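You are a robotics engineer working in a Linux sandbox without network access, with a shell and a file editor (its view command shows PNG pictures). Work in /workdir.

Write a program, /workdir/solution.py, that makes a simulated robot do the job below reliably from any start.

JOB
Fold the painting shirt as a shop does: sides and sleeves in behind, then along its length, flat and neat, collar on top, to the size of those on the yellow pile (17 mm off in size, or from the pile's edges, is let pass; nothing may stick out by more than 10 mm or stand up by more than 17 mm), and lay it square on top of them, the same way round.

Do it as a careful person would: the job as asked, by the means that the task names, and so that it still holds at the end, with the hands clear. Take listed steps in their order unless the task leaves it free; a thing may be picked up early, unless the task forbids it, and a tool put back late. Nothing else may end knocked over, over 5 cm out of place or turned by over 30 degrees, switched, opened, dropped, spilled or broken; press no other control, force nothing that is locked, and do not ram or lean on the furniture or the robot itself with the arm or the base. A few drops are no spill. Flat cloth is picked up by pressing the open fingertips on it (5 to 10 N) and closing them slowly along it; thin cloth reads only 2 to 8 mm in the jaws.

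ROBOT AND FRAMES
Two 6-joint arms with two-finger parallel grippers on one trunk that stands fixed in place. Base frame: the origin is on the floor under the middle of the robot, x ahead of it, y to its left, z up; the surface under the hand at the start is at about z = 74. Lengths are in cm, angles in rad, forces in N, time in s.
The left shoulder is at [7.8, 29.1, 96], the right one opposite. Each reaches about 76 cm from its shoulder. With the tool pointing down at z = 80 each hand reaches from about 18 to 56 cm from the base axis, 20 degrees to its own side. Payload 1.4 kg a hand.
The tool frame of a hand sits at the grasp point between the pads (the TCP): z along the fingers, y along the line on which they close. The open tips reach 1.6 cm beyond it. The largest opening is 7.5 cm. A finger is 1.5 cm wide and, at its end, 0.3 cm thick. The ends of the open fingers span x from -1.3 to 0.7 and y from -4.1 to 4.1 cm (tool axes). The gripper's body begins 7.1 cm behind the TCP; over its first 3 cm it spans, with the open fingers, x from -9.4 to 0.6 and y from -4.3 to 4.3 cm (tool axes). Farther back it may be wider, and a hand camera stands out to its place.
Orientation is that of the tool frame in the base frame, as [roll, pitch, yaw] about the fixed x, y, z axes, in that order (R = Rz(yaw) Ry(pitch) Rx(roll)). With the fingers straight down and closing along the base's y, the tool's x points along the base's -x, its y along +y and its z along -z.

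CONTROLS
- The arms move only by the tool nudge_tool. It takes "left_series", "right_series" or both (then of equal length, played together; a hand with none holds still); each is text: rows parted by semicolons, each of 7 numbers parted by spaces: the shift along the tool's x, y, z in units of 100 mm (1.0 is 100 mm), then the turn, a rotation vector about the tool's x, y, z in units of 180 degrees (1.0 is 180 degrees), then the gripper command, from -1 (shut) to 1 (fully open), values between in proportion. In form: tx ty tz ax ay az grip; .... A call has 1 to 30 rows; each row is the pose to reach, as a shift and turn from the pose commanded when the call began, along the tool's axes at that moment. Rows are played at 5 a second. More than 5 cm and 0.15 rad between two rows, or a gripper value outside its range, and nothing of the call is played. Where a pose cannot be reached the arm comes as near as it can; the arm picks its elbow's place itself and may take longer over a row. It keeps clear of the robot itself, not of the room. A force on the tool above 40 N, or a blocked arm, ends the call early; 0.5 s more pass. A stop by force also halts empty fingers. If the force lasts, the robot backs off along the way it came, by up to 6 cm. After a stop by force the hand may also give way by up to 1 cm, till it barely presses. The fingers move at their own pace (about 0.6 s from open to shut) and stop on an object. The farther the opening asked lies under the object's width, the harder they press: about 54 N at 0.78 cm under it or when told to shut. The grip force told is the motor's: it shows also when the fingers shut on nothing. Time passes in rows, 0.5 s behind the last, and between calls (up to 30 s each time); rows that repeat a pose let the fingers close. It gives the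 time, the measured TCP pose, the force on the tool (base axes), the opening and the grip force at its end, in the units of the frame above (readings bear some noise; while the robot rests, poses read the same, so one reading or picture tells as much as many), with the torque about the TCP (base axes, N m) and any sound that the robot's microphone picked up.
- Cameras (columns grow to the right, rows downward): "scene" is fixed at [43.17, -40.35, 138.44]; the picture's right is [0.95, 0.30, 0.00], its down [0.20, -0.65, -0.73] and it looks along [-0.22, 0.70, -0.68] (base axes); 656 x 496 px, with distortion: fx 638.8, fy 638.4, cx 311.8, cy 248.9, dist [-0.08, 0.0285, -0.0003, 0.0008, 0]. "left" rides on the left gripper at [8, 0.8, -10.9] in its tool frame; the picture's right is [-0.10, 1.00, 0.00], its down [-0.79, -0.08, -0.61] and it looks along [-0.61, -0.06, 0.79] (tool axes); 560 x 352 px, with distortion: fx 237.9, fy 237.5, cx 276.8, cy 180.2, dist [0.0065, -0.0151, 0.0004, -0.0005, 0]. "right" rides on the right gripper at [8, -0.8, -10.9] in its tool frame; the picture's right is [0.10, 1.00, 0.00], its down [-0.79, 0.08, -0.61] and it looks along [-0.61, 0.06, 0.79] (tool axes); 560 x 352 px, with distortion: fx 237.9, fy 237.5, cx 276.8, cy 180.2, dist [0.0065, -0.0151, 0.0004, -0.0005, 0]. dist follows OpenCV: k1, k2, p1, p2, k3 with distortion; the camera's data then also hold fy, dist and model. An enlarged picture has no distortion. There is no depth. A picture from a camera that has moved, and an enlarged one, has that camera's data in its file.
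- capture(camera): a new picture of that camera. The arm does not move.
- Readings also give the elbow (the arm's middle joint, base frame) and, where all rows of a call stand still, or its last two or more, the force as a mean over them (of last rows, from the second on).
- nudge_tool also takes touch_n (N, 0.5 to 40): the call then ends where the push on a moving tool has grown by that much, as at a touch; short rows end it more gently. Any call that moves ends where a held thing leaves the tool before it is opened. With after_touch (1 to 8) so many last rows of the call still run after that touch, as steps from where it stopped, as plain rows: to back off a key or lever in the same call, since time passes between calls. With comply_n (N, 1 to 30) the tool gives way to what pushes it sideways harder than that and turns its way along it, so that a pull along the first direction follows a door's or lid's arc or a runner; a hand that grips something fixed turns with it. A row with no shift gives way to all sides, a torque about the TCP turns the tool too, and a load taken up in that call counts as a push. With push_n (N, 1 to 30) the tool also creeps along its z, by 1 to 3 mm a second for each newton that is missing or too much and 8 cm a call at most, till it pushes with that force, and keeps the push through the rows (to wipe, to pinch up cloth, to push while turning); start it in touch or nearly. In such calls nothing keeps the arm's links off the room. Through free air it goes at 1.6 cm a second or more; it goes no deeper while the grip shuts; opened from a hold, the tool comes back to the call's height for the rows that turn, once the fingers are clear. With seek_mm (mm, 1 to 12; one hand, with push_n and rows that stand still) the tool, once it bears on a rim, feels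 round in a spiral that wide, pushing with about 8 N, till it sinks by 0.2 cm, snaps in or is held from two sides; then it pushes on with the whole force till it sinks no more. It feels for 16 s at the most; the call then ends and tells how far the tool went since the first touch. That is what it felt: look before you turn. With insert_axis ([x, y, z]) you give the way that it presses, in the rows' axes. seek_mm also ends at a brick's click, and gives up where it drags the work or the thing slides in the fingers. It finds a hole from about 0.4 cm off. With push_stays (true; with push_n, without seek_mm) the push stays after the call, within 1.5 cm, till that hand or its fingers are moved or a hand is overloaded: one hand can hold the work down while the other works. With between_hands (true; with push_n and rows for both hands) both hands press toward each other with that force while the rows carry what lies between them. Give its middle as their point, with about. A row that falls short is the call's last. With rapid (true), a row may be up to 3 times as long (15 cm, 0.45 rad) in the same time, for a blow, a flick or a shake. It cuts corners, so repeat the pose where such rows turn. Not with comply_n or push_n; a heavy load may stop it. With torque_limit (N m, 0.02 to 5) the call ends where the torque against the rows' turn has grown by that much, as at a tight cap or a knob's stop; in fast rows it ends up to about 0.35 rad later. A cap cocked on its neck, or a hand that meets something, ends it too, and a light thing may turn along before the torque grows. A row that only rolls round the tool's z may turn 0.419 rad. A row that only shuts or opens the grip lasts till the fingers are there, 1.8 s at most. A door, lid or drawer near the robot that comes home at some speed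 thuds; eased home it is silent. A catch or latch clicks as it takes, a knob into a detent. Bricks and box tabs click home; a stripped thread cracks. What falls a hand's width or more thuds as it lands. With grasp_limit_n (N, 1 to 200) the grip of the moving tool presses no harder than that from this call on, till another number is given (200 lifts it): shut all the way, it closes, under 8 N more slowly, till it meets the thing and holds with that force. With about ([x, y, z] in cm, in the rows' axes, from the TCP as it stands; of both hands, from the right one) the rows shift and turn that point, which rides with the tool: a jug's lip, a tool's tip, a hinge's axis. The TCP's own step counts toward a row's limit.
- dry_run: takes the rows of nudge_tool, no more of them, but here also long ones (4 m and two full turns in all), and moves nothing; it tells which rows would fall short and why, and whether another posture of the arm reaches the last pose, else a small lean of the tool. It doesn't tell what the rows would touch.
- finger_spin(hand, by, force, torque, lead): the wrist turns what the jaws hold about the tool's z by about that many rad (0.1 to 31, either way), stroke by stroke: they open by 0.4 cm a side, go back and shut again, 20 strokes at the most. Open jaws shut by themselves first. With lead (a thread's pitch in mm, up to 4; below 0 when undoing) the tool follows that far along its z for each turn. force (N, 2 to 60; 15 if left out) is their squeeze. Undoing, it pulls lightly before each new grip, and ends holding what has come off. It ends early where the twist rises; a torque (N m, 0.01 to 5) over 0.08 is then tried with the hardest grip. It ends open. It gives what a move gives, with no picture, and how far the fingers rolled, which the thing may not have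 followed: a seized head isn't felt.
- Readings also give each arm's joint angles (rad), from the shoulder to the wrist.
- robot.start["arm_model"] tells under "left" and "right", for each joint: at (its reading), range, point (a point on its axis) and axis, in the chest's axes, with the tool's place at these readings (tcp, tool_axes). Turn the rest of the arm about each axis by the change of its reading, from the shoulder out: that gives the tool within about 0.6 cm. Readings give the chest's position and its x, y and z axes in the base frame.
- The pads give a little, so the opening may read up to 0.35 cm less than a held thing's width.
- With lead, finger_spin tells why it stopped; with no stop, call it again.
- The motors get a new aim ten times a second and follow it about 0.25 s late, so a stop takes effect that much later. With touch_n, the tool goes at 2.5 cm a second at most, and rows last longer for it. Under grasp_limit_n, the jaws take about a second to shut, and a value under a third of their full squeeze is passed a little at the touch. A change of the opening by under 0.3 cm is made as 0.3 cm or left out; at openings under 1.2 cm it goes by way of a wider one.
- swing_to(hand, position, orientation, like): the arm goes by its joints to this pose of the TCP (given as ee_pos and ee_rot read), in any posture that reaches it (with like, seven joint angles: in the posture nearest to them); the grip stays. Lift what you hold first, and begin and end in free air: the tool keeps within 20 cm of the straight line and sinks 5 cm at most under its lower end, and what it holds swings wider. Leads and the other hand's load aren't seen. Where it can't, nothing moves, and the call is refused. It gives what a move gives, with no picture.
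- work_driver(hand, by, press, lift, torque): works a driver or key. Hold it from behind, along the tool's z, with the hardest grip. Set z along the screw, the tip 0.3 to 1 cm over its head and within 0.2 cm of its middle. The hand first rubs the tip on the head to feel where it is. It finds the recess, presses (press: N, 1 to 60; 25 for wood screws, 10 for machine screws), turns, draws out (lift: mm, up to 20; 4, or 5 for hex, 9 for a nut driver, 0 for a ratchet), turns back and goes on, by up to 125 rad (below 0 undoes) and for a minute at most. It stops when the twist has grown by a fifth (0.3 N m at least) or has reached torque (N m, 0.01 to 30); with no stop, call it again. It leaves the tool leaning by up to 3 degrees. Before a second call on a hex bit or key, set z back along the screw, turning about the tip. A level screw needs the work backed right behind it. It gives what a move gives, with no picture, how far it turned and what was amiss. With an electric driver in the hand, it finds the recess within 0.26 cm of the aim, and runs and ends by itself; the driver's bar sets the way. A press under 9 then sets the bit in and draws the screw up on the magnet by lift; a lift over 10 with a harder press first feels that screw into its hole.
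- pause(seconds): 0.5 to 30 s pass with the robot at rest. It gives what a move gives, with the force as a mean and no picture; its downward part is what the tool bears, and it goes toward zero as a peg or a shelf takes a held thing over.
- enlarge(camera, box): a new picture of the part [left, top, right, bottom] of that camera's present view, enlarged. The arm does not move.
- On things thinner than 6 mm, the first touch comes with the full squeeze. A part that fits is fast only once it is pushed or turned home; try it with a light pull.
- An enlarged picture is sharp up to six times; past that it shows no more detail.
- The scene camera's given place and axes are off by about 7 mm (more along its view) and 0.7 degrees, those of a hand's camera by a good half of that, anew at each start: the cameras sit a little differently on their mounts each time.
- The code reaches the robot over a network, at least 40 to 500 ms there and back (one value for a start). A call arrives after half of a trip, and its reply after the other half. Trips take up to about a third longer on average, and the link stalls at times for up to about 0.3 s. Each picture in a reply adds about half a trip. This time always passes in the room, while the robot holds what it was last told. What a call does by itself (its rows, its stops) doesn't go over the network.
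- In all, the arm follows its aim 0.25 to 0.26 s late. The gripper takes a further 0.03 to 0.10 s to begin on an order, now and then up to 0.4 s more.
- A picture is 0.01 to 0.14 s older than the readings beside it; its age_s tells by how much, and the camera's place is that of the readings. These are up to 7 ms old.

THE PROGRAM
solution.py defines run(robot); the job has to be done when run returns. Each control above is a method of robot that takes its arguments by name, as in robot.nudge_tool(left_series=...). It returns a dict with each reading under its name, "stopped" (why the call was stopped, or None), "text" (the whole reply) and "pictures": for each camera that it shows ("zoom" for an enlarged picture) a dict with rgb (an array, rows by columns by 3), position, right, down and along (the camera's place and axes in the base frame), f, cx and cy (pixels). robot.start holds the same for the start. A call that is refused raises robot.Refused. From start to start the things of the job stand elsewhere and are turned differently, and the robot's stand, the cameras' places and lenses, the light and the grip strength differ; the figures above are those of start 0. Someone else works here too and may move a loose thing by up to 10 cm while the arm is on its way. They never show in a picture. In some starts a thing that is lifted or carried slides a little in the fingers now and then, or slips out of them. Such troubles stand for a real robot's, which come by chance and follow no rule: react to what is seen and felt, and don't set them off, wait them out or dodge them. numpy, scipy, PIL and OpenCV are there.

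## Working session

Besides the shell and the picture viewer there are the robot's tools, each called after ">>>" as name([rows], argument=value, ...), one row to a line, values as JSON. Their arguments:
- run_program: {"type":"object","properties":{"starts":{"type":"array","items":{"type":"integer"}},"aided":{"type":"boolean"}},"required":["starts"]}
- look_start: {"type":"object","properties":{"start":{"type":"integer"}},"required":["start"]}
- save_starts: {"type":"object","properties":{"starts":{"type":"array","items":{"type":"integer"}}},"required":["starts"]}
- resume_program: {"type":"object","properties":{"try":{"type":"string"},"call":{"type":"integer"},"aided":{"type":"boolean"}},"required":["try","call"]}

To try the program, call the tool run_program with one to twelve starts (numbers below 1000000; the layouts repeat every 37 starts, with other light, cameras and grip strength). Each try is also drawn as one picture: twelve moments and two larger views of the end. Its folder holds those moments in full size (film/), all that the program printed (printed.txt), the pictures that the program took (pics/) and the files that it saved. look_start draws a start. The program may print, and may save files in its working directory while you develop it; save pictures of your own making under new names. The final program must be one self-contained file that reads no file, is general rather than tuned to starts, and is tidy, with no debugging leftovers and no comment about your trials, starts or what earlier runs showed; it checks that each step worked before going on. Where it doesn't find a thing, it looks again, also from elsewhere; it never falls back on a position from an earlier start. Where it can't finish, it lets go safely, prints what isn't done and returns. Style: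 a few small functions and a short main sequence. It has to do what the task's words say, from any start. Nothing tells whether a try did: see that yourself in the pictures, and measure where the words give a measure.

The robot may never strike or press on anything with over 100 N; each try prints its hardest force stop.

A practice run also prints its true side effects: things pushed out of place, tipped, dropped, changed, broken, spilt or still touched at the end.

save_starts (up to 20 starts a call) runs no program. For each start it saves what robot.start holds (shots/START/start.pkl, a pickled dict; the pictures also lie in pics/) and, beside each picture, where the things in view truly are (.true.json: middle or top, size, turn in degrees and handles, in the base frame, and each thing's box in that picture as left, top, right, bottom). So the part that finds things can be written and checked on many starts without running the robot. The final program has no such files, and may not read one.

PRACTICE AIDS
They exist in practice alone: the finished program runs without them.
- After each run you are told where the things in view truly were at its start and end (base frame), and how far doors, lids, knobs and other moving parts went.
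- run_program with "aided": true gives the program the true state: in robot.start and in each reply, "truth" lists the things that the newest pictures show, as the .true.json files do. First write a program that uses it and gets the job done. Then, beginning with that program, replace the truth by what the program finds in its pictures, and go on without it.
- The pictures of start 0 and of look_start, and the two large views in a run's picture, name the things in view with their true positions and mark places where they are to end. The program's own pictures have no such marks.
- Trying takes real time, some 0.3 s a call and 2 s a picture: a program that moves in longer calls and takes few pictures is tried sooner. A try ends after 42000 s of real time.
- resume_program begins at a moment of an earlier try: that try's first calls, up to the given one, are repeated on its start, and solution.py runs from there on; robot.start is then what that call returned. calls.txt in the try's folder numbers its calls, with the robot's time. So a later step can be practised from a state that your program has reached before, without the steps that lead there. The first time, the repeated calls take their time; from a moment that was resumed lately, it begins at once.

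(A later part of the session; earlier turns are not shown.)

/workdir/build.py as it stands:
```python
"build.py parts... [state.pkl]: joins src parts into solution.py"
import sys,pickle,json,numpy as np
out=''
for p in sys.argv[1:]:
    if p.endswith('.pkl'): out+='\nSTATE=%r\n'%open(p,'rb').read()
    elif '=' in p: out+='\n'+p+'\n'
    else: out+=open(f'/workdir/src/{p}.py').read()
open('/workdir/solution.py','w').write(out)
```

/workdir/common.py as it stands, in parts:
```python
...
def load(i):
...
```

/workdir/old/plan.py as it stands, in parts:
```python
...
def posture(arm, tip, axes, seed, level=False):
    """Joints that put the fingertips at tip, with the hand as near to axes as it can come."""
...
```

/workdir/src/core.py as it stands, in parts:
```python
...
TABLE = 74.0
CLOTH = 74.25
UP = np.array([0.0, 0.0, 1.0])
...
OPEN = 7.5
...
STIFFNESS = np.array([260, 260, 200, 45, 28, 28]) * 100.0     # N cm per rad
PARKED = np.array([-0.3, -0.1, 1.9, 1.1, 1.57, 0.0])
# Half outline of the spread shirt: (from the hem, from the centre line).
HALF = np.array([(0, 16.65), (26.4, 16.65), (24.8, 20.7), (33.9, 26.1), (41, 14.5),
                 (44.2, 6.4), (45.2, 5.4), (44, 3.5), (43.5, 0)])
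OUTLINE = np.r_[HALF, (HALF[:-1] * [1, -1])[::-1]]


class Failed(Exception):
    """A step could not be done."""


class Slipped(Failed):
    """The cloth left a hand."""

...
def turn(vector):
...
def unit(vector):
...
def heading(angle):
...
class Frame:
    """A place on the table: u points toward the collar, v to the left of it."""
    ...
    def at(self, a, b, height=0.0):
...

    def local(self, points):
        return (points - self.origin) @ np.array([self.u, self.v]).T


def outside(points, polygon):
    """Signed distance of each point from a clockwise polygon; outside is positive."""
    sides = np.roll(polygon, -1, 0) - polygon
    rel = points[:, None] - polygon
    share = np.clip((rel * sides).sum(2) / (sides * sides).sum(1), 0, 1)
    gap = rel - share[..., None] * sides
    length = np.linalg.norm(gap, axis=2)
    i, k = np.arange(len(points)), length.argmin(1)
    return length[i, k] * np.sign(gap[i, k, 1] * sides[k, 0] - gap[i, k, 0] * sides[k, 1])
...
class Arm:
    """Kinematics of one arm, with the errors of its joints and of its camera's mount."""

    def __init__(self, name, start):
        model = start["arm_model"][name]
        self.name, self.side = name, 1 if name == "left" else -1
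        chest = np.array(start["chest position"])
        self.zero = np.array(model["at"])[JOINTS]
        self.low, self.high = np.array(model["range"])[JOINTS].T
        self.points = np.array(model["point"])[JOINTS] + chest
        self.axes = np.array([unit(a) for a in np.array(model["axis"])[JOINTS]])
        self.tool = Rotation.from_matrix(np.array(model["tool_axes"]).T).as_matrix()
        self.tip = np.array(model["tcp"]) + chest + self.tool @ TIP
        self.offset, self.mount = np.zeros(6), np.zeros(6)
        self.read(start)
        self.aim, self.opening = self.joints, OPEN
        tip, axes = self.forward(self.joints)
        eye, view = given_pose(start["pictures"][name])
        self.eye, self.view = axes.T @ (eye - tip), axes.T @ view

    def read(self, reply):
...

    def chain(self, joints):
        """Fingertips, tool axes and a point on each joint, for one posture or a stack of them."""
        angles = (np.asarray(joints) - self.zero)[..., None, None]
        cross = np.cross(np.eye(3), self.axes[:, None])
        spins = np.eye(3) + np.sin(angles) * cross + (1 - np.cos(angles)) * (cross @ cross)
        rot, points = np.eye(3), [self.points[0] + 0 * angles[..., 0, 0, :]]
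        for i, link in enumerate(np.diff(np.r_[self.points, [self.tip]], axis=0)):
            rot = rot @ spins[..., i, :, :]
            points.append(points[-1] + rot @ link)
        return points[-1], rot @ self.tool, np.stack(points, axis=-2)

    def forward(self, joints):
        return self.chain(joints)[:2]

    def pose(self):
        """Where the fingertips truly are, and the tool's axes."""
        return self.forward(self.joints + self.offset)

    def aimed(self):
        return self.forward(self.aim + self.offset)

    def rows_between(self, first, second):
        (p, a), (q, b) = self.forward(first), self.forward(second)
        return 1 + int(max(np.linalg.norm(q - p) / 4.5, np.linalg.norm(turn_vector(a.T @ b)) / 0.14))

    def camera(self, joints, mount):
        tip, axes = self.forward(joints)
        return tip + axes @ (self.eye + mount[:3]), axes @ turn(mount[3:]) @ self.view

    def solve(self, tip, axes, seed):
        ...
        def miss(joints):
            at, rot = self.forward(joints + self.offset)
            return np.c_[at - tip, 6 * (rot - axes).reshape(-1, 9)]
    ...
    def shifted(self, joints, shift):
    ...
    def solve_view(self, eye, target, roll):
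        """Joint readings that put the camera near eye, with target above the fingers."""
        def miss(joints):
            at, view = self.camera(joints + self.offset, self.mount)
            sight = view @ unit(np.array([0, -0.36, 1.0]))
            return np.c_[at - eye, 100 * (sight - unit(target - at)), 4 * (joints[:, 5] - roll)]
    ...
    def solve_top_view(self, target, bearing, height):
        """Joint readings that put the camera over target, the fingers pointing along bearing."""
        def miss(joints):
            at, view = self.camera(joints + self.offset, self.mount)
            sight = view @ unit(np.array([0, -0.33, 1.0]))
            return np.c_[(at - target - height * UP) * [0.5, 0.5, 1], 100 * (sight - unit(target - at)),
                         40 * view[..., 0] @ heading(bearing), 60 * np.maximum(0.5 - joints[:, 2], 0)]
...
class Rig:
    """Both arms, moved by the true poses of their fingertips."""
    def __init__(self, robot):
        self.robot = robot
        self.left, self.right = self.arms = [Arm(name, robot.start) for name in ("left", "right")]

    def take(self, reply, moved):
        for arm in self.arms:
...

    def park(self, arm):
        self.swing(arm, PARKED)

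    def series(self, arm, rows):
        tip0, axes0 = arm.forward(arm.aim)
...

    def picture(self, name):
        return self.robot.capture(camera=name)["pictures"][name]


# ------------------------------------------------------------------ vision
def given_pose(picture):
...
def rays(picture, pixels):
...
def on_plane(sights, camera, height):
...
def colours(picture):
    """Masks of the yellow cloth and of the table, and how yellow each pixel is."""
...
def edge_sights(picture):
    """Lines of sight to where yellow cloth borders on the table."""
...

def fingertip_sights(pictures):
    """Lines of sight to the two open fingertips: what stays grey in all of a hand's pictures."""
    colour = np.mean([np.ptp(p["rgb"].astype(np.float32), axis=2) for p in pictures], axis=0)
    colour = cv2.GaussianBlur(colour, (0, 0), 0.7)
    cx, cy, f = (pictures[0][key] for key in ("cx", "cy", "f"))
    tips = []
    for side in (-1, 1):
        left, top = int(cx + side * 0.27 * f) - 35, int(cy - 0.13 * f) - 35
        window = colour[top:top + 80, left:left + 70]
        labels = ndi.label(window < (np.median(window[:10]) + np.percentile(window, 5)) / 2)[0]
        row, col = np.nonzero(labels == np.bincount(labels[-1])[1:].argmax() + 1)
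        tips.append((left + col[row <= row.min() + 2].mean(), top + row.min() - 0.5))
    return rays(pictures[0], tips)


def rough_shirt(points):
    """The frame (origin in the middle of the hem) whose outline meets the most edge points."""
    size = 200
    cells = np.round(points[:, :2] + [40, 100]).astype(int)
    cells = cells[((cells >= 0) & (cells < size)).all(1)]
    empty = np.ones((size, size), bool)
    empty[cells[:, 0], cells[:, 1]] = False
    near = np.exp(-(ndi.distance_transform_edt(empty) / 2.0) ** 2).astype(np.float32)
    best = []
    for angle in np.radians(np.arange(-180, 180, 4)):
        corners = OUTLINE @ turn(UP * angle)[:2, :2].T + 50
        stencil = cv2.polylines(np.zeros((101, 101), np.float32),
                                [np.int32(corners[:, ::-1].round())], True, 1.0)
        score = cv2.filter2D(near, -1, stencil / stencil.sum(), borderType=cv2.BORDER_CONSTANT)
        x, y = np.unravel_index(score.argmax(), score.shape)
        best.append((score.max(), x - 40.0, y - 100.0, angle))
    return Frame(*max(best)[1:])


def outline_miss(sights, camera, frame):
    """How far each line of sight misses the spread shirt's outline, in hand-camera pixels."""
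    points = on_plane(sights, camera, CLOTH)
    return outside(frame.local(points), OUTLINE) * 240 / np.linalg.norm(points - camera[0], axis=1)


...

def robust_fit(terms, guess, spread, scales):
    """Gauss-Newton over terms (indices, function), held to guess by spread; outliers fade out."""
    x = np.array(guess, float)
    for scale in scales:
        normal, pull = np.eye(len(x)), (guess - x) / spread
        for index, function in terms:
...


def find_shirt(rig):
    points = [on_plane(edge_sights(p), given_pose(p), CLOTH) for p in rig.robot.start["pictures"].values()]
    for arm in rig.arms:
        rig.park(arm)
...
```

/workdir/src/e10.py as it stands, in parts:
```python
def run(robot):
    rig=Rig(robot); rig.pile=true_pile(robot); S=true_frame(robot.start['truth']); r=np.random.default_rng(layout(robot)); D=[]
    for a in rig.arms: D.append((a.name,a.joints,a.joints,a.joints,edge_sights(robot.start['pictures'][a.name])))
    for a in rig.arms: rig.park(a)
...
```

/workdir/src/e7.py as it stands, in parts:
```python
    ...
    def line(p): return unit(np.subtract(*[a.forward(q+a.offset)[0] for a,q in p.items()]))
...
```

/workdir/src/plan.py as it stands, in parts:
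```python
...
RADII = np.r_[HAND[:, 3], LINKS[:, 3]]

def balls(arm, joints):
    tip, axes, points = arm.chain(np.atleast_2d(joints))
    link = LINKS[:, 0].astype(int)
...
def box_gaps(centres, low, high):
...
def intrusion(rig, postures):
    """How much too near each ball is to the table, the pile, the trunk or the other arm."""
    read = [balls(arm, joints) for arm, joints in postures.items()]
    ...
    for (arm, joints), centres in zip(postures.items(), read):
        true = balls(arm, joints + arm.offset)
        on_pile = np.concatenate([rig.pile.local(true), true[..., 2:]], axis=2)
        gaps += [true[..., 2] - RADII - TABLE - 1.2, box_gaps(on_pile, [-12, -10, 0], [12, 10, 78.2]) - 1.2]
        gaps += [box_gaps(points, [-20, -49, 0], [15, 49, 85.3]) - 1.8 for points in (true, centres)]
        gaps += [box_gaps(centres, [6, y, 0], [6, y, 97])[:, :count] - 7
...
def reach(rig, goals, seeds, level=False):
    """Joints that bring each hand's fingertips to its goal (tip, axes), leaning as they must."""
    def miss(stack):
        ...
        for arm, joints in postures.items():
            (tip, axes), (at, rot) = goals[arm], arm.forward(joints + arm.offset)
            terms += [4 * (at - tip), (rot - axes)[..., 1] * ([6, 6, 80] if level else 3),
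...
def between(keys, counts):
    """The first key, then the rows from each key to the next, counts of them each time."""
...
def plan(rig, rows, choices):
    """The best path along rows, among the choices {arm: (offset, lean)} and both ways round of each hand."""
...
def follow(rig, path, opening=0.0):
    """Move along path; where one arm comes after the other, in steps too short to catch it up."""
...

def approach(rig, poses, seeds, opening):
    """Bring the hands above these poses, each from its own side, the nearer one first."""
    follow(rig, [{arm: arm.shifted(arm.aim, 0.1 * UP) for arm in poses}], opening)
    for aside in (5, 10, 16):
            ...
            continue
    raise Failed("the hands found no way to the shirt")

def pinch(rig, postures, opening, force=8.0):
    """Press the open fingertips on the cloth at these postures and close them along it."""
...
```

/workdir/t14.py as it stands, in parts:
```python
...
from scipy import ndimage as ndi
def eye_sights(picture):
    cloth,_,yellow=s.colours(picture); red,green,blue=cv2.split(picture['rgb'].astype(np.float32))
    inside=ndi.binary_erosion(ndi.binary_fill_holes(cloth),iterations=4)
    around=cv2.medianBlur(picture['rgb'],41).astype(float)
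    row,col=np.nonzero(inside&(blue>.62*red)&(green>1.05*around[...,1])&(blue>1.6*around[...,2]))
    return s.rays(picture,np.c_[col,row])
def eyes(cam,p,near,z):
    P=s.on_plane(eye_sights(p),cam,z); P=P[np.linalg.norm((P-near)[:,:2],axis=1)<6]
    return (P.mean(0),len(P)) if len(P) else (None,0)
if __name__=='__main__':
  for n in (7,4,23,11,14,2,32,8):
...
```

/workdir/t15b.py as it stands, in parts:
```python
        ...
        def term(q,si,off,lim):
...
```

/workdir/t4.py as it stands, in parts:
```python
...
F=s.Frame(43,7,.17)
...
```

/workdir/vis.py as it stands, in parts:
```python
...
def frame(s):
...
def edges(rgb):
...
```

```bash
cd /workdir && mkdir -p old/v2 && cp src/*.py old/v2/ && mv t[0-9]*.py old/v2/ && cp old/v2/t4.py . && rm src/e[1-9].py src/e10.py && python - <<'E'
import re
t=open('src/core.py').read()
t=t[:t.index("def rough_shirt")]
t=t.replace('''OUTLINE = np.r_[HALF, (HALF[:-1] * [1, -1])[::-1]]
''','''OUTLINE = np.r_[HALF, (HALF[:-1] * [1, -1])[::-1]]
EYES = np.array([32.5, 0.0])
# Outline of a folded shirt of the pile, from its middle, and the heights at which such outlines lie.
HALF_FOLDED = np.array([(-11, 2), (-10.6, 7.6), (-9.8, 8.4), (-3, 8.9), (8.1, 9.05), (9.2, 7.9),
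                        (9.8, 6), (11, 4.9), (10, 3), (9.7, 0)])
FOLDED = np.r_[HALF_FOLDED, (HALF_FOLDED[:-1] * [1, -1])[::-1]]
FOLDED_EYES = np.array([-0.45, 0.25])
LAYERS = (75.2, 77.3, 79.6)
''')
t=t.replace('''    def local(self, points):
        return (points - self.origin) @ np.array([self.u, self.v]).T
''','''    def local(self, points):
        return (points - self.origin) @ np.array([self.u, self.v]).T

    def moved(self, a, b, angle=0.0):
        return Frame(*self.at(a, b)[:2], self.angle + angle)

    def way_to(self, other):
        return np.r_[self.local(other.origin), other.angle - self.angle]

    def values(self):
        return [*self.origin[:2], self.angle]
''')
t=t.replace("with the errors of its joints and of its camera's mount.","with the errors of its joints, its mount and its camera's mount.")
t=t.replace('''        self.offset, self.mount = np.zeros(6), np.zeros(6)
''','''        self.errors = USUAL_ERRORS
''')
t=t.replace('''PARKED =''','''DEGREE = np.radians(1)
# An arm's errors: joint offsets, its mount, its camera's mount, and each joint's share of its lag.
USUAL_ERRORS = np.r_[np.zeros(10), -0.6 * DEGREE, np.zeros(7), [0.3] * 6]
ERROR_SPREAD = np.r_[DEGREE * np.array([0.5, 0.7, 0.6, 2.5, 1.5, 2]), 0.7, 0.4, 0.4,
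                     DEGREE * np.array([0.4, 0.6, 0.1]), [0.3] * 3, [0.3 * DEGREE] * 3, [0.2] * 6]
PARKED =''')
t=t.replace('''    def chain(self, joints):''','''    def chain(self, joints, errors):''').replace("(np.asarray(joints) - self.zero)","(joints + errors[:6] - self.zero)")
t=t.replace("rot, points = np.eye(3), [self.points[0] + 0 * angles[..., 0, 0, :]]","rot, points = turn(errors[9:12]), [self.points[0] + errors[6:9] + 0 * angles[..., 0, 0, :]]")
a=t.index("    def forward("); b=t.index("    def rows_between")
t=t[:a]+'''    def forward(self, joints):
        """The fingertips and the tool's axes, as the robot reads them."""
        return self.chain(joints, 0 * self.errors)[:2]

    def true(self, joints):
        """The fingertips and the tool's axes, as they truly are."""
        return self.chain(joints, self.errors)[:2]

    def pose(self):
        return self.true(self.joints + self.errors[18:] * (self.aim - self.joints))

'''+t[b:]
t=t.replace('''    def camera(self, joints, mount):
        tip, axes = self.forward(joints)
        return tip + axes @ (self.eye + mount[:3]), axes @ turn(mount[3:]) @ self.view
''','''    def camera(self, joints, errors):
        tip, axes = self.chain(joints, errors)[:2]
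        return tip + axes @ (self.eye + errors[12:15]), axes @ turn(errors[15:18]) @ self.view
''')
t=t.replace("self.forward(joints + self.offset)","self.true(joints)").replace("self.camera(joints + self.offset, self.mount)","self.camera(joints, self.errors)").replace("[0, -0.33, 1.0]","[0, -0.28, 1.0]")
t=t.replace('''def fingertip_sights''','''def eye_sights(picture):
    """Lines of sight to what is white within yellow cloth: the eyes of the printed owl."""
    red, green, blue = cv2.split(picture["rgb"].astype(np.float32))
    inside = ndi.binary_erosion(ndi.binary_fill_holes(colours(picture)[0]), iterations=4)
    around = cv2.medianBlur(picture["rgb"], 41)
    row, col = np.nonzero(inside & (blue > 0.62 * red) & (green > around[..., 1]) & (blue > 1.6 * around[..., 2]))
    return rays(picture, np.c_[col, row])


def fingertip_sights''')
t+='''class View:
    """A picture from a hand's camera, with the arm's posture."""

    def __init__(self, rig, arm):
        self.picture = rig.robot.capture(camera=arm.name)["pictures"][arm.name]
        self.arm, self.joints, self.lag = arm, arm.joints, arm.aim - arm.joints
        self.edges, self.eyes = edge_sights(self.picture), eye_sights(self.picture)

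    def camera(self, errors=None):
        errors = self.arm.errors if errors is None else errors
        return self.arm.camera(self.joints + errors[18:] * self.lag, errors)


def thin(items, count):
    return items[::max(1, len(items) // count)]


def edge_points(views, height):
    return np.concatenate([on_plane(view.edges[::2], view.camera(), height) for view in views])


def eye_point(views, height, near):
    """Where the owl's eyes are, if they show near this place."""
    points = np.concatenate([on_plane(view.eyes, view.camera(), height) for view in views])
    points = points[np.linalg.norm((points - near)[:, :2], axis=1) < 5]
    return points.mean(0) if len(points) > 30 else None


'''
o=open('old/v2/core.py').read(); t+=o[o.index("def robust_fit"):o.index("\n\ndef find_shirt")]
t=t.replace('''
    def picture(self, name):
        return self.robot.capture(camera=name)["pictures"][name]
''','')
t=t.replace('''
    def park(self, arm):
        self.swing(arm, PARKED)
''','')
t=t.replace('''for name in ("left", "right")]
''','''for name in ("left", "right")]
        self.pile = None
''')
open('src/core.py','w').write(t)
p=open('src/plan.py').read()
p=p.replace('''def balls(arm, joints):
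    tip, axes, points = arm.chain(np.atleast_2d(joints))''','''def balls(arm, joints, true=False):
    tip, axes, points = arm.chain(np.atleast_2d(joints), true * arm.errors)''')
p=p.replace("arm.forward(joints + arm.offset)","arm.true(joints)").replace("balls(arm, joints + arm.offset)","balls(arm, joints, True)")
p=p.replace('''        on_pile = np.concatenate([rig.pile.local(true), true[..., 2:]], axis=2)
        gaps += [true[..., 2] - RADII - TABLE - 1.2, box_gaps(on_pile, [-12, -10, 0], [12, 10, 78.2]) - 1.2]
''','''        gaps += [true[..., 2] - RADII - TABLE - 1.2, 48 - true[..., 1] - RADII]
        if rig.pile:
            on_pile = np.concatenate([rig.pile.local(true), true[..., 2:]], axis=2)
            gaps += [box_gaps(on_pile, [-12, -10, 0], [12, 10, 78.2]) - 1.2]
''').replace("to the table, the pile,","to the table, the wall, the pile,")
p=p.replace('''def approach(''','''def travel(rig, arm, joints):
    """Swing to a posture, by way of a raised one where the straight way comes near something."""
    def clear(*postures):
        return intrusion(rig, {arm: between(np.array(postures), [12] * len(postures))[1:]}).max() < 0.8
    if not clear(arm.aim, joints):
        raised = (arm.aim + joints) / 2 - [0, 0.1, 0.4, 0, 0, 0]
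        print('travel via', arm.name, arm.aim.round(2), joints.round(2), clear(arm.aim, raised, joints))  #DEBUG
        if not clear(arm.aim, raised, joints):
            return False
        if not travel(rig, arm, raised):
            return False
    try:
        rig.swing(arm, joints)
    except rig.robot.Refused as e:
        print('refused', arm.name, joints.round(2), str(e)[:200])  #DEBUG
        return False
    return True


def park(rig):
    for arm in rig.arms + rig.arms[:1]:
        if abs(arm.aim - PARKED).max() > 0.05:
            travel(rig, arm, PARKED)


def set_opening(rig, arms, opening):
    if any(arm.opening != opening for arm in arms):
        follow(rig, [{arm: arm.shifted(arm.aim, 0.1 * UP) for arm in arms}], opening)


def approach(''')
a=p.index("    follow(rig, [{arm: arm.shifted(arm.aim, 0.1 * UP) for arm in poses}]"); b=p.index('    raise Failed("the hands found no way')
p=p[:a]+'''    set_opening(rig, poses, opening)
    for aside in (5, 10, 16):
        goals = {arm: (tip + [0, aside * arm.side, 9], axes) for arm, (tip, axes) in poses.items()}
        above = reach(rig, goals, seeds)[0]
        if all(travel(rig, arm, above[arm]) for arm in sorted(poses, key=lambda arm: poses[arm][0][0])):
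            return
'''+p[b:]
open('src/plan.py','w').write(p)
E
cat > src/see.py <<'E'


# ----------------------------------------------------------------- finding

def look(rig, arm, postures):
    views = [View(rig, arm) for joints in postures if travel(rig, arm, joints)]
    park(rig)
    return views


def look_down(rig, arms, target, bearings):
    set_opening(rig, arms, OPEN)
    views = [view for arm in arms
             for view in look(rig, arm, [arm.solve_top_view(target, bearing, 50) for bearing in bearings])]
    if not views:
        raise Failed("no camera could be brought over the table")
    keep(rig, views, target)  #DEBUG
    return views


def rough_place(points, outline):
    """The frame in which this outline meets the most edge points."""
    size = 200
    cells = np.round(points[:, :2] + [40, 100]).astype(int)
    cells = cells[((cells >= 0) & (cells < size)).all(1)]
    empty = np.ones((size, size), bool)
    empty[cells[:, 0], cells[:, 1]] = False
    near = np.exp(-(ndi.distance_transform_edt(empty) / 2.0) ** 2).astype(np.float32)
    best = []
    for angle in np.arange(-180, 180, 4) * DEGREE:
        corners = outline @ turn(UP * angle)[:2, :2].T + 50
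        stencil = cv2.polylines(np.zeros((101, 101), np.float32),
                                [np.int32(corners[:, ::-1].round())], True, 1.0)
        score = cv2.filter2D(near, -1, stencil / stencil.sum(), borderType=cv2.BORDER_CONSTANT)
        x, y = np.unravel_index(score.argmax(), score.shape)
        best.append((score.max(), x - 40.0, y - 100.0, angle))
    return Frame(*max(best)[1:])


def outline_miss(sights, camera, frame):
    """How far each line of sight misses the spread shirt's outline, in hand-camera pixels."""
    points = on_plane(sights, camera, CLOTH)
    return outside(frame.local(points), OUTLINE) * 240 / np.linalg.norm(points - camera[0], axis=1)


def calibrate(rig, views, shirt):
    """Fit the spread shirt's place and the errors of both arms; also gives the median miss."""
    def view_term(view):
        sights = thin(view.edges[abs(outline_miss(view.edges, view.camera(), shirt)) < 40], 60)
        return lambda x: outline_miss(sights, view.camera(x[3:27] + np.r_[x[27:], np.zeros(18)]), Frame(*x[:3]))

    def tip_term(arm):
        sights = fingertip_sights([view.picture for view in views if view.arm is arm])

        def miss(x):
            seen = (np.array([[0.3, -3.9, 0], [0.3, 3.9, 0]]) - arm.eye - x[:3]) @ turn(x[3:]) @ arm.view
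            return 240 * (seen[:, :2] / seen[:, 2:] - sights[:, :2]).ravel()
        return miss

    own = {arm: 3 + 24 * i + np.arange(24) for i, arm in enumerate(rig.arms)}
    terms = [(np.r_[0:3, own[view.arm], 51 + 6 * i:57 + 6 * i], view_term(view)) for i, view in enumerate(views)]
    terms += [(own[arm][12:18], tip_term(arm)) for arm in rig.arms]
    play = np.tile(DEGREE * np.array([0.17, 0.12, 0.17, 0.27, 0.18, 0.25]), len(views))
    x = robust_fit(terms, np.r_[shirt.values(), USUAL_ERRORS, USUAL_ERRORS, 0 * play],
                   np.r_[50, 50, 1, ERROR_SPREAD, ERROR_SPREAD, play], (20, 10, 5, 3, 2, 1.5, 1.5))
    for arm in rig.arms:
        arm.errors = x[own[arm]]
        print(arm.name, ((arm.errors - USUAL_ERRORS) / ERROR_SPREAD).round(1).tolist())  #DEBUG
    print("miss", np.round([np.median(abs(f(x[i]))) for i, f in terms], 1).tolist(), np.std(x[51:] / play).round(2))  #DEBUG
    return Frame(*x[:3]), np.median(abs(np.concatenate([term(x[index]) for index, term in terms])))


def find_shirt(rig):
    """Look at the spread shirt from many postures, which also tells the errors of both arms."""
    points = [on_plane(edge_sights(p), given_pose(p), CLOTH) for p in rig.robot.start["pictures"].values()]
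    shirt = rough_place(np.concatenate(points), OUTLINE)
    park(rig)
    for _ in range(3):
        middle, views = shirt.at(23, 0), []
        for arm in rig.arms:
            views += look(rig, arm, [arm.solve_view(middle + [-back, out * arm.side, up], middle, roll)
                                     for back, out, up, roll in OUTLOOKS])
        if min(sum(view.arm is arm and len(view.edges) > 100 for view in views) for arm in rig.arms) >= 5:
            shirt, miss = calibrate(rig, views, shirt)
            if miss < 1.5:
                return shirt
        views = look_down(rig, rig.arms, np.array([42.0, 0.0, TABLE]), (0.0, np.pi / 2))
        shirt = rough_place(edge_points(views, CLOTH), OUTLINE)
    raise Failed("the spread shirt was not found")


def fit_pile(views, top, layers):
    """The places of the pile's shirts, from the lowest up, and how far they miss; near top."""
    heights = LAYERS[:layers]
    eyes = eye_point(views, heights[-1] + 0.5, top.origin)
    close = outside(top.local(edge_points(views, heights[-1])), FOLDED) < 4
    if eyes is None or close.sum() < 100:
        return [top] * layers, np.inf
    points = [edge_points(views, height)[close] for height in heights]

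    def places(x):
        return [Frame(*x[:3]).moved(*offset) for offset in x[3:].reshape(-1, 3)] + [Frame(*x[:3])]

    def edge_miss(x):
        return np.min([outside(place.local(p), FOLDED) for place, p in zip(places(x), points)], axis=0)

    def eye_miss(x):
        return np.tile(Frame(*x).local(eyes) - FOLDED_EYES, 30)

    x = robust_fit([(np.arange(3 * layers), edge_miss), (np.arange(3), eye_miss)],
                   np.r_[top.values(), [0, 0, 0] * (layers - 1)],
                   np.r_[5, 5, 0.3, [0.25, 0.25, 0.015] * (layers - 1)], (3, 2, 1, 1, 0.5, 0.5))
    return places(x), np.minimum(abs(edge_miss(x)), 1.5).mean()


def find_pile(rig, shirt, spots, layers=2):
    """Look for the pile round each of these spots in turn; gives the places of its shirts."""
    for spot in spots:
        for _ in range(3):
            views = look_down(rig, [rig.right if spot[1] < 0 else rig.left], spot + 4 * UP, (0.7, -0.7))
            points = edge_points(views, LAYERS[layers - 1])
            if shirt:
                points = points[outside(shirt.place.local(edge_points(views, CLOTH)), shirt.outline()) > 2]
            rough = rough_place(points, FOLDED)
            places, miss = min((fit_pile(views, Frame(*rough.origin[:2], rough.angle % (np.pi / 2) + k * np.pi / 2), layers)
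                                for k in (-2, -1, 0, 1)), key=lambda found: found[1])
            report_pile(rig, places, miss)  #DEBUG
            if miss > 0.8:
                break
            spot, last = places[-1].origin, spot
            if np.linalg.norm(spot - last) < 4:
                rig.pile = places[1]
                return places
    raise Failed("the pile was not found")


class Shirt:
    """Where the shirt lies (origin in the middle of the hem), and how far in its sides are folded."""

    def __init__(self, place, folds):
        self.place, self.folds = place, folds

    def outline(self):
        def half(fold):
            if fold is None:
                return HALF
            return np.r_[[(0, fold[0]), (44.2 - 0.395 * (fold[1] - 6.4), fold[1])], HALF[5:]]
        return np.r_[half(self.folds.get(1)), (half(self.folds.get(-1))[:-1] * [1, -1])[::-1]]


def fit_shirt(views, points, guess):
    """The shirt, folded like guess, that best meets these edge points, and how far it misses."""
    def shirt(x):
        return Shirt(Frame(*x[:3]), dict(zip(guess.folds, x[3:].reshape(-1, 2))))

    def edge_miss(x):
        return outside(shirt(x).place.local(points), shirt(x).outline())

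    def eye_miss(x):
        return np.tile(Frame(*x).local(eyes)[1] - EYES[1], 100)

    x = np.r_[guess.place.values(), np.ravel(list(guess.folds.values()))]
    points = points[edge_miss(x) < 6]
    eyes = eye_point(views, CLOTH + 0.4 * len(guess.folds), guess.place.at(*EYES))
    if eyes is None or len(points) < 100:
        return guess, np.inf
    x = robust_fit([(np.arange(len(x)), edge_miss), (np.arange(3), eye_miss)], x,
                   np.r_[5, 5, 0.2, [2] * (len(x) - 3)], (4, 3, 2, 1, 1, 0.5, 0.5))
    print('folds', x[:2].round(1), np.degrees(x[2]).round(1), list(guess.folds), x[3:].round(1), 'eyes', Frame(*x[:3]).local(eyes).round(1), np.percentile(edge_miss(x), [2, 25, 75, 98]).round(1))  #DEBUG
    return shirt(x), np.minimum(abs(edge_miss(x)), 3).mean()


def measure_shirt(rig, expected):
    """Look at the shirt from above; if it is not where it was expected, look again where it is."""
    for _ in range(3):
        views = look_down(rig, rig.arms, expected.place.at(22, 0), (expected.place.angle + np.pi / 2,))
        points = edge_points(views, CLOTH + 0.2 * len(expected.folds))
        points = points[outside(rig.pile.local(edge_points(views, LAYERS[0])), FOLDED) > 4]
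        shirt, miss = fit_shirt(views, points, expected)
        if miss < 0.9:
            return shirt
        expected = Shirt(rough_place(points, expected.outline()), expected.folds)
    raise Failed("the shirt does not lie flat")
E
python - <<'E'
t=open('/workdir/src/core.py').read()
t=t.replace('''LAYERS = (''','''# Where the hands' cameras look at the spread shirt from: (back, outward, up, wrist roll).
OUTLOOKS = ((20, 16, 40, -1.5), (6, 8, 36, -1.7), (20, 6, 30, -0.4), (22, -4, 34, 0.7), (14, -18, 30, -0.6),
            (10, 0, 26, 0.9), (2, 4, 34, 1.7), (18, 14, 44, 1.4), (12, 22, 26, 1.7))
LAYERS = (''')
open('/workdir/src/core.py','w').write(t)
E
cat > src/job.py <<'E'


# ----------------------------------------------------------------- folding

def work_place(place, side):
    """Where the first fold lays the shirt down, so that both hands reach it well afterwards."""
    middle, angle = place.at(21.5, 0), np.clip(place.angle, 0.17, 0.26)
    x = max(middle[0] - 4, min(middle[0], 43))
    goal = Frame(x, 9 - 2 * side + 0.8 * (x - 43), angle).moved(-21.5, 0)
    drag = min(side * (goal.at(a, 0) - place.at(a, 0))[1] for a in (0, 43))
    return Frame(goal.origin[0], goal.origin[1] + side * max(0, -drag), angle)


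def fold_side(rig, shirt, side, crease, goal, drag):
    """Lift the shirt by a crease (from the middle at hem and shoulder) and lay it over its side."""
    start, end = [place.moved(0, side * crease[0], side * (crease[1] - crease[0]) / 42)
                  for place in (shirt.place, goal)]
    keys = np.array([[*line.at(0, -side * inward, height), line.angle, -side * tilt] for line, inward, height, tilt in (
        (start, 0, 0, 0), (start, 2, 5, 0), (start, 11, 16, 0), (end, 16, 18, 0), (end, 15.5, 14.5, 0),
        (end, 4, 3.3, 0.14), (end, -drag, 1.2, 0.2), (end, -drag - 2, 4, 0.2), (end, -drag - 2, 10, 0.1))])
    rows = between(keys, [2, 4, 2 + int(np.linalg.norm(keys[3, :3] - keys[2, :3]) / 4), 1, 6, 3, 2, 2])
    path = plan(rig, rows, [{rig.left: (a, 0), rig.right: (b, 0)} for a, b in ((39.8, 2.8), (2.8, 39.8))])
    pinch(rig, path[0], 4, 8)
    carry(rig, path, 2.5)
    return measure_shirt(rig, Shirt(goal.moved(0, side * (2 + drag)), {**shirt.folds, side: np.array(crease)}))


def carry(rig, path, opening):
    """Carry the pinched cloth along the path, let it go, and draw the hands away over the last rows."""
    follow(rig, path[1:-4])
    print('held', [(a.width, (a.pose()[0] - a.true(a.aim)[0]).round(1).tolist()) for a in rig.arms])  #DEBUG
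    follow(rig, path[-5:], opening)
    park(rig)


def fold_onto_pile(rig, shirt):
    """Lift the narrow shirt across its middle, so that it hangs double, and lay it on the pile."""
    left, right = shirt.folds[1], shirt.folds[-1]
    crease = shirt.place.moved(V['a'], (left.mean() - right.mean()) / 2, (np.diff(left) - np.diff(right))[0] / 86)
    half = (left.mean() + right.mean()) / 2 - V['inset']
    pile, end = rig.pile, V['end']
    keys = np.array([[*place.at(a, 0, height), place.angle - np.pi / 2, tilt] for place, a, height, tilt in (
        (crease, 0, 0, 0), (crease, 0.8, 4, 0), (crease, 6, 22, 0), (crease, 6, V['lift'], 0), (pile, V['far'], V['lift'], 0),
        (pile, V['far'] - .5, V['down'], 0), (pile, end + 6, 9.7, 0.2), (pile, end, 6.2, 0.4), (pile, end - 2, 9.2, 0.4),
        (pile, end - 2, 14.2, 0.2))])
    path = plan(rig, between(keys, [2, 5, 2, 9, 3, 6, 3, 2, 2]), [{rig.left: (-half, 0.9), rig.right: (half, -0.4)}])
    for postures in path[1:]:
        across = unit(rig.left.true(postures[rig.left])[0] - rig.right.true(postures[rig.right])[0])
        postures.update({arm: arm.shifted(postures[arm], V['taut'] * arm.side * across) for arm in rig.arms})
    pinch(rig, path[0], V['w'], 9)
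    follow(rig, path[1:19]); snap(rig, 'hang'); path = path[18:]  #DEBUG
    carry(rig, path, 3)


# ---------------------------------------------------------------- the pile

def within_reach(pile):
    """A place to which the pile can be slid sideways, and where both hands reach it."""
    x, y = pile.origin[:2]
    if y > -29 and pile.angle > -5 * DEGREE:
        return pile
    way = max(-26 - y, 3)
    wanted = np.clip(1.5 * DEGREE * (x - 30) - 0.3 * pile.angle + 5 * DEGREE, 0, 25 * DEGREE)
    swing = np.clip(wanted - pile.angle, -2.2 * DEGREE * way, 2.2 * DEGREE * way)
    return Frame(max(x - way * np.tan(pile.angle + swing / 2), min(x, 31)), y + way, pile.angle + swing)


def push_pile(rig, now, goal):
    """Push the lowest shirt from now to goal with the open fingers, along an arc."""
    arm, way, swing = rig.right, goal.origin - now.origin, goal.angle - now.angle
    face = max(range(4), key=lambda k: -way @ heading(now.angle + swing / 2 + k * np.pi / 2))
    edge = 10.0 if face % 2 else 12.0

    def row(share, gap, height):
        angle = now.angle + share * swing + face * np.pi / 2
        middle = now.origin + share * way + share * (1 - share) * swing / 2 * np.cross(way, UP)
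        return [*middle + (edge + gap) * heading(angle) + height * UP, angle, 0]

    shares = np.linspace(0, 1, 2 + int(np.linalg.norm(way) / 1.2))
    h = V['h']
    rows = [row(0, 3.5, 9), row(0, 3.5, 4), row(0, 3.5, h), row(0, 1.5, h), *[row(share, 0, h) for share in shares],
            row(1, 0, h), row(1, 3, h), row(1, 4, 6), row(1, 4, 14)]
    path = plan(rig, np.array(rows), [{arm: (0, -V['lean'])}])
    approach(rig, {arm: arm.true(path[0][arm])}, path[0], OPEN)
    follow(rig, path, OPEN)
    park(rig)
E
cat > src/dbg.py <<'E'


import pickle, time, builtins
def true_frame(truth):
    s=[t for t in truth if t['name']=='painting shirt'][0]
    c=np.array(s['own_corners']); hm=(c[0]+c[1])/2; v=c[3]-c[2]+c[0]-c[1]
    return Frame(hm[0],hm[1],np.arctan2(-v[0],v[1]))
LAY=[(44.9,9.9),(42.0,-0.6),(46.4,-3.0),(43.5,-10.2),(51.6,15.1),(52.3,-6.6),(46.9,5.5),(44.4,13.0),(47.2,1.3),(44.8,6.5),(43.8,2.5),(46.8,12.1),(42.5,4.7),(49.1,2.1),(47.1,0.0),(46.0,-1.4),(46.9,1.8),(46.2,0.1),(52.3,10.9),(50.9,6.9),(42.2,13.9),(50.7,8.5),(45.9,0.9),(43.9,2.6),(47.0,6.8),(43.1,6.0),(43.3,2.0),(46.9,2.2),(43.6,4.6),(43.9,6.9),(43.3,-2.7),(46.0,4.4),(45.7,1.2),(47.6,-4.3),(43.5,11.2),(52.8,6.2),(50.1,7.1)]
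def layout(robot):
    s=[t for t in robot.start['truth'] if t['name']=='painting shirt'][0]
    return int(np.linalg.norm(np.array(LAY)-s['centre'][:2],axis=1).argmin())
def print(*a):
    with open('log.txt','a') as f: builtins.print(*a,file=f)
TAG=['P']; TRUTH=[[]]
def spy(robot):
    class R:
        def __getattr__(s,k): return getattr(robot,k)
        def capture(s,**k):
            r=robot.capture(**k); TRUTH[0]=r.get('truth',[]); return r
    return R()
def slabs(T):
    return [Frame(*t['centre'][:2],np.radians(t['yaw']+90)) for t in sorted([t for t in T if t['name'].startswith('folded')],key=lambda t:t['centre'][2])]
def fmt(v): return '(%.1f %.1f %.0f)'%(v[0],v[1],np.degrees(v[2]))
def snap(rig,tag,cams=('scene','left','right')):
    for c in cams: cv2.imwrite('s_%s_%s.png'%(tag,c),rig.robot.capture(camera=c)['pictures'][c]['rgb'][...,::-1])
def keep(rig,views,target):
    for v in views: v.picture['target']=target; v.picture['truth']=TRUTH[0]
    pickle.dump([(v.camera(),v.picture) for v in views],open('views_%s.pkl'%TAG[0],'wb'))
def report_pile(rig,places,miss):
    T=slabs(TRUTH[0]); print('pile',TAG[0],fmt(places[-1].values()),'miss %.2f'%miss,'err',*[fmt(t.way_to(p)) for t,p in zip(T+T[-1:],places)],'lower',len(T)>1 and fmt(T[1].way_to(T[0])))
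def report_shirt(F):
    for t in TRUTH[0]:
        if t['name']=='painting shirt': print(TAG[0],'corners',F.local(np.array(t['own_corners']+[t['neck']])).round(1).tolist(),'top',t['top_z'])
def save(rig,**k):
    pickle.dump(dict(arms=[vars(a) for a in rig.arms],pile=rig.pile.values(),**k),open('state_%s.pkl'%TAG[0],'wb')); print(TAG[0],'ends at',rig.t)
def resume_rig(robot):
    rig=Rig.__new__(Rig); rig.robot=robot; st=pickle.loads(STATE); rig.arms=[]
    for d in st['arms']:
        a=Arm.__new__(Arm); vars(a).update(d); a.read(robot.start); rig.arms.append(a)
    rig.left,rig.right=rig.arms; rig.t=0; rig.pile=Frame(*st['pile'])
    return rig,st
E
cat > src/e1.py <<'E'
V={}
BASE=dict(c1=(8.5,8.5),c2=(8.5,9.3),drag=2.5,a=20,inset=4.5,end=-9.3,lift=28,far=12,down=25,taut=.8,w=5,h=.5,lean=.35)
VAR={4:{},20:dict(far=15,down=21),22:dict(far=11,down=26,lean=.15),23:dict(far=14,down=24),31:dict(c1=(8.5,8),inset=4),32:dict(far=16,down=18,lean=.15),
     34:dict(c2=(8.5,8.5),h=.2),6:dict(c1=(8,8),c2=(8.5,9.5),h=.2),8:dict(w=6,inset=5),9:dict(far=15,down=21,taut=.5),14:dict(c1=(8.5,9),c2=(8.5,9)),3:dict(lift=26,far=16,down=22)}
def run(robot):
    robot=spy(robot); rig=Rig(robot); V.update(BASE); V.update(VAR.get(layout(robot),{})); print(VAR.get(layout(robot))); t=time.time()
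    try:
        TAG[0]='P'; shirt=Shirt(find_shirt(rig),{}); print('shirt err',fmt(true_frame(robot.start['truth']).way_to(shirt.place)))
        home=find_pile(rig,shirt,[np.array([38,-40,74.])]); save(rig)
        side=-1 if shirt.place.origin[1]>13 and shirt.place.origin[0]<26 else 1
        TAG[0]='A'; shirt=fold_side(rig,shirt,side,V['c1'],work_place(shirt.place,side),V['drag']); report_shirt(shirt.place)
        TAG[0]='B'; shirt=fold_side(rig,shirt,-side,V['c2'],shirt.place,V['drag']); report_shirt(shirt.place)
        TAG[0]='N'; near=within_reach(home[0]); print('near',fmt(near.values()))
        if near is not home[0]: push_pile(rig,home[0],near)
        pile=find_pile(rig,shirt,[near.origin]); save(rig,shirt=(shirt.place.values(),shirt.folds))
        TAG[0]='C'; fold_onto_pile(rig,shirt); snap(rig,'laid',['scene'])
        try: find_pile(rig,None,[pile[1].origin],3)
        except Failed: pass
        report_shirt(slabs(TRUTH[0])[1]); save(rig); TAG[0]='D'
        if near is not home[0]:
            push_pile(rig,pile[0],home[0])
            try: find_pile(rig,None,[home[1].origin],3)
            except Failed: pass
            report_shirt(slabs(TRUTH[0])[1])
    except (Failed,robot.Refused) as e: print('FAIL',e)
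    print('real',time.time()-t)
E
cat > mock.py <<'E'
"kinematic stand-in: checks that plans exist and rows are legal"
import solution as s, pickle, json, numpy as np, sys, os
class Mock:
    class Refused(Exception): pass
    def __init__(m,i):
        m.start=pickle.load(open(f'/workdir/shots/{i}/start.pkl','rb'))
        m.start['truth']=max((json.load(open(f'/workdir/shots/{i}/pics/000_{c}.true.json'))['things'] for c in ('scene','left','right')),key=len); m.t=0
        if len(m.start['truth'])<3: m.start['truth']+=[dict(name='folded',centre=[38,-46,z],yaw=-90) for z in (75,77)]
        s.TRUTH[0]=m.start['truth']; PILE[0]=s.slabs(m.start['truth'])[0]
    def swing_to(m,**k): m.t+=2; return dict(stopped=None,text='',t=m.t)
    def nudge_tool(m,**k):
        for n,v in k.items():
            if 'series' in n:
                r=np.array([[0]*7]+[[float(x) for x in row.split()] for row in v.split(';')]); R=s.Rotation.from_rotvec(r[:,3:6]*np.pi)
                assert np.linalg.norm(np.diff(r[:,:3],axis=0),axis=1).max()<.5 and (R[1:]*R[:-1].inv()).magnitude().max()<.15 and abs(r[:,6]).max()<=1 and len(r)<=31
        m.t+=len(r)*.2+.5
        return dict(stopped=None,text='',t=m.t)
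PILE=[0]
def take(rig,reply,moved):
    rig.t=reply['t']
    for a in rig.arms:
        a.joints=a.aim; a.force=np.array([0,0,max(0,20*(74.1-a.pose()[0][2]))]); a.width=max(a.opening,.39)
s.Rig.take=take
for k in 'snap keep save report_shirt report_pile'.split(): setattr(s,k,lambda *a,**k:None)
s.View=lambda rig,arm:1
def fs(rig):
    S=s.true_frame(rig.robot.start['truth']); s.park(rig); m=S.at(23,0)
    for a in rig.arms: s.look(rig,a,[a.solve_view(m+[-b,o*a.side,u],m,r) for b,o,u,r in s.OUTLOOKS])
    return S
def fp(rig,shirt,spots,layers=2):
    s.look_down(rig,[rig.right],PILE[0].origin+4*s.UP,(.7,-.7)); rig.pile=PILE[0]; return [PILE[0]]*layers
def ms(rig,e): s.look_down(rig,rig.arms,e.place.at(22,0),(e.place.angle+1.57,)); return e
pp=s.push_pile
def push(rig,now,goal,*a): pp(rig,now,goal,*a); PILE[0]=goal
s.find_shirt=fs; s.find_pile=fp; s.measure_shirt=ms; s.push_pile=push
def pr(*a):
    if a[0]=='plan': print('%.1f/%.1f@%d'%a[2:5]+(' g%.0f'%a[7] if a[7] is not False else ''),end=' | ')
    elif str(a[0]) in ('FAIL','travel via','near') or str(a[0]).startswith('Not'): print(*a,end=' | ')
s.print=pr
if __name__=='__main__':
    for i in (map(int,sys.argv[1:]) if len(sys.argv)>1 else s.VAR): print('\n',i,end=' '); s.run(Mock(i))
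E
python build.py core plan see job dbg e1; export OMP_NUM_THREADS=1; (python mock.py $(seq 0 18) > m1.txt 2>&1 & python mock.py $(seq 19 36) > m2.txt 2>&1; wait); cat m1.txt m2.txt | cut -c1-330 | head -50
```

```text
 0 travel via left [-0.3  -0.1   1.9   1.1   1.57  0.  ] [ 1.   -0.68  2.37  0.91  2.05 -1.5 ] False | 0.9/1.2@23 g5 | 0.9/1.5@9 g5 | near (37.0 -26.0 -5) | 0.0/0.0@17 | 1.2/1.9@18 g4 | 0.0/1.2@11 | 
 1 1.3/1.4@6 g3 | 1.0/1.4@9 g5 | near (40.4 -26.0 25) | 0.2/0.6@24 | 2.0/2.0@0 g2 | 0.0/0.0@25 | 
 2 1.2/1.4@6 g4 | 1.1/1.6@9 g5 | near (31.3 -26.0 10) | 0.2/1.8@11 | 1.2/1.8@30 g3 | 0.2/0.2@0 | 
 3 1.2/1.6@6 g4 | 1.1/1.5@9 g5 | near (36.6 -26.0 21) | 0.3/0.5@24 | 1.3/2.8@34 g3 | 0.0/0.0@25 | 
 4 travel via left [-0.06  0.59  1.35  1.16  1.14  1.7 ] [-0.45 -0.01  1.85  1.18  0.85  1.4 ] False | travel via left [-0.06  0.59  1.35  1.16  1.14  1.7 ] [-0.53  0.55  2.15  0.47  0.5   1.7 ] False | 2.6/2.6@0 g2 | 1.2/2.4@9 g2 | near (39.1 -28.1 28) | 0.7/1.5@18 g5 | 
 5 1.6/1.9@6 g3 | 1.4/1.6@10 g3 | near (41.8 -26.0 22) | 0.0/0.5@26 | 0.6/1.5@18 g5 | 0.0/0.0@27 | 
 6 1.6/1.7@22 g2 | 1.1/1.7@9 g4 | near (43.6 -26.0 21) | 0.1/0.4@18 | 1.0/1.5@18 g4 | 0.0/0.0@19 | 
 7 travel via left [-0.3  -0.1   1.9   1.1   1.57  0.  ] [ 0.88 -0.76  2.37  0.97  1.99 -1.5 ] False | travel via left [-0.52 -0.32  2.11  1.25  0.83  1.4 ] [-0.61  0.34  2.51  0.39  0.5   1.7 ] False | 1.5/1.7@6 g3 | 1.0/1.3@9 g5 | near (33.8 -21.6 -4) | 1.2/1.2@0 g3 | 
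 8 0.4/1.2@9 g5 | 0.9/1.3@9 g5 | near (38.9 -26.0 9) | 0.0/0.1@24 | 1.3/1.3@0 g3 | 0.0/0.2@25 | 
 9 1.5/1.7@6 g2 | 1.1/1.8@9 g4 | near (33.5 -26.0 10) | 0.0/0.0@0 | 1.2/1.2@30 g3 | 0.0/0.0@0 | 
 10 1.5/1.6@6 g3 | 1.1/1.6@9 g4 | near (35.9 -26.0 14) | 0.0/3.6@12 | 1.1/1.1@0 g3 | 0.0/0.0@18 | 
 11 travel via left [-0.42 -0.21  2.02  1.19  0.85  1.4 ] [-0.53  0.41  2.41  0.35  0.5   1.7 ] False | 1.6/1.8@23 g2 | 1.1/1.9@9 g4 | near (49.1 -26.0 21) | 0.2/0.4@13 | 1.2/2.1@18 g3 | 0.0/0.0@0 | 
 12 travel via left [-0.3  -0.1   1.9   1.1   1.57  0.  ] [ 1.3  -0.65  2.42  0.89  2.19 -1.5 ] False | 1.3/1.4@6 g4 | 1.0/1.6@9 g4 | near (44.3 -26.0 13) | 0.0/0.2@20 | 1.4/1.4@18 g3 | 0.0/0.0@21 | 
 13 1.2/1.6@22 g3 | 1.1/1.6@9 g5 | near (35.1 -26.0 15) | 0.2/0.3@12 | 0.9/1.5@32 g5 | 0.0/0.0@23 | 
 14 1.0/1.3@6 g4 | 1.0/1.5@9 g5 | near (48.2 -26.0 15) | 0.0/0.2@25 | 2.4/2.4@0 g3 | 0.0/0.1@25 | 
 15 1.3/1.4@6 g4 | 1.1/1.6@9 g5 | near (35.0 -26.0 17) | 0.2/2.0@11 | 1.0/1.0@30 g4 | 0.0/0.0@25 | 
 16 1.3/1.4@6 g4 | 1.1/1.6@9 g5 | near (31.7 -26.0 9) | 0.0/0.0@11 | 1.2/1.8@30 g3 | 0.0/0.0@11 | 
 17 0.7/1.2@6 g5 | 0.9/1.3@9 g5 | near (35.7 -26.0 19) | 0.0/0.5@10 | 1.0/1.1@18 g4 | 0.0/0.0@25 | 
 18 travel via left [-0.29  0.02  1.79  1.13  0.88  1.4 ] [-0.41  0.56  2.14  0.35  0.5   1.7 ] False | 1.5/1.9@23 g3 | 1.3/1.7@9 g2 | near (45.8 -26.0 13) | 0.0/0.1@16 | 0.6/1.6@18 g5 | 0.0/0.0@0 | 
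 19 1.2/1.8@23 g2 | 1.2/1.7@9 g4 | near (36.1 -26.0 17) | 0.5/1.8@11 | 0.6/1.0@18 g5 | 0.0/0.0@23 | 
 20 travel via left [-0.3  -0.1   1.9   1.1   1.57  0.  ] [ 1.   -0.9   2.42  1.08  2.05 -1.5 ] False | travel via left [-0.65 -0.43  2.2   1.34  0.81  1.4 ] [-0.7   0.27  2.6   0.45  0.52  1.7 ] False | 1.3/1.7@6 g3 | 0.8/1.2@9 g5 | near (35.8 -26.0 16) | 0.5/0.5@0 | 1.6/1.6@0 g2 | 0.0/0.0@17 | 
 21 1.2/1.3@6 g4 | 1.1/1.5@9 g5 | near (38.1 -26.0 14) | 0.3/0.4@11 | 1.3/1.3@0 g3 | 0.0/0.0@0 | 
 22 1.0/1.3@22 g4 | 1.1/1.6@9 g5 | near (36.1 -26.0 6) | 0.0/0.0@20 | 1.6/1.6@0 g3 | 0.0/0.0@20 | 
 23 1.0/1.3@22 g4 | 1.1/1.5@9 g5 | near (31.6 -26.0 9) | 0.0/0.0@12 | 1.5/2.5@34 g3 | 0.0/0.0@12 | 
 24 0.9/1.2@9 g5 | 0.9/1.4@9 g5 | near (30.9 -26.0 4) | 0.0/0.8@11 | 1.3/1.8@30 g3 | 0.4/0.4@0 | 
 25 travel via left [-0.3  -0.1   1.9   1.1   1.57  0.  ] [ 1.23 -0.66  2.41  0.89  2.16 -1.5 ] False | 0.8/1.2@23 g5 | 1.0/1.4@9 g5 | near (33.7 -26.0 12) | 0.0/0.3@11 | 2.0/2.0@0 g2 | 0.1/0.1@0 | 
 26 1.4/1.5@6 g3 | 1.0/1.5@9 g5 | near (31.0 -26.0 5) | 0.0/4.1@12 | 1.1/2.0@30 g4 | 0.0/0.6@11 | 
 27 1.4/1.4@6 g4 | 1.1/1.6@9 g5 | near (37.9 -26.0 22) | 0.4/0.5@20 | 1.1/1.2@18 g3 | 0.0/0.0@21 | 
 28 1.7/1.7@0 g2 | 1.1/1.8@9 g4 | near (34.0 -26.0 12) | 0.3/0.4@12 | 1.3/2.5@34 g3 | 0.0/0.0@0 | 
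 29 travel via left [-0.3  -0.1   1.9   1.1   1.57  0.  ] [ 1.16 -0.65  2.39  0.89  2.13 -1.5 ] False | 0.8/1.2@9 g5 | 0.9/1.4@9 g5 | near (34.6 -26.0 -3) | 0.0/0.0@16 | 1.7/1.7@0 g3 | 0.0/0.3@11 | 
 30 1.4/1.4@6 g3 | 1.0/1.5@9 g5 | near (33.3 -26.0 11) | 0.8/0.8@0 | 1.5/1.9@32 g4 | 0.1/0.1@0 | 
 31 1.3/1.4@6 g4 | 1.1/1.6@9 g4 | near (37.7 -26.0 16) | 0.0/0.0@0 | 1.2/1.2@0 g5 | 0.0/0.0@14 | 
 32 1.0/1.3@22 g4 | 1.0/1.5@9 g5 | near (36.5 -26.0 13) | 0.0/0.0@25 | 1.3/1.3@0 g3 | 0.0/0.0@25 | 
 33 1.2/1.5@6 g4 | 1.1/1.6@9 g5 | near (33.8 -26.0 14) | 0.0/1.6@11 | 1.2/1.3@30 g3 | 0.0/0.0@0 | 
 34 travel via left [-0.3  -0.1   1.9   1.1   1.57  0.  ] [ 1.04 -0.78  2.41  0.98  2.07 -1.5 ] False | travel via left [-0.45 -0.36  2.13  1.24  0.85  1.4 ] [-0.56  0.31  2.57  0.32  0.5   1.7 ] False | 0.9/1.3@23 g4 | 0.9/1.5@9 g4 | near (36.6 -26.0 6) | 0.0/0.1@17 | 1.0/1.0@18 g4 | 0.1/0.2@17 | 
 35 1.3/1.5@6 g4 | 1.2/1.7@9 g5 | near (41.6 -26.0 5) | 0.0/0.0@16 | 0.6/1.1@18 g5 | 0.0/0.2@15 | 
 36 1.9/2.0@2 g2 | 1.2/1.9@9 g4 | near (39.6 -26.0 20) | 0.6/1.2@11 | 0.6/1.3@18 g5 | 0.0/0.0@0 | 
```

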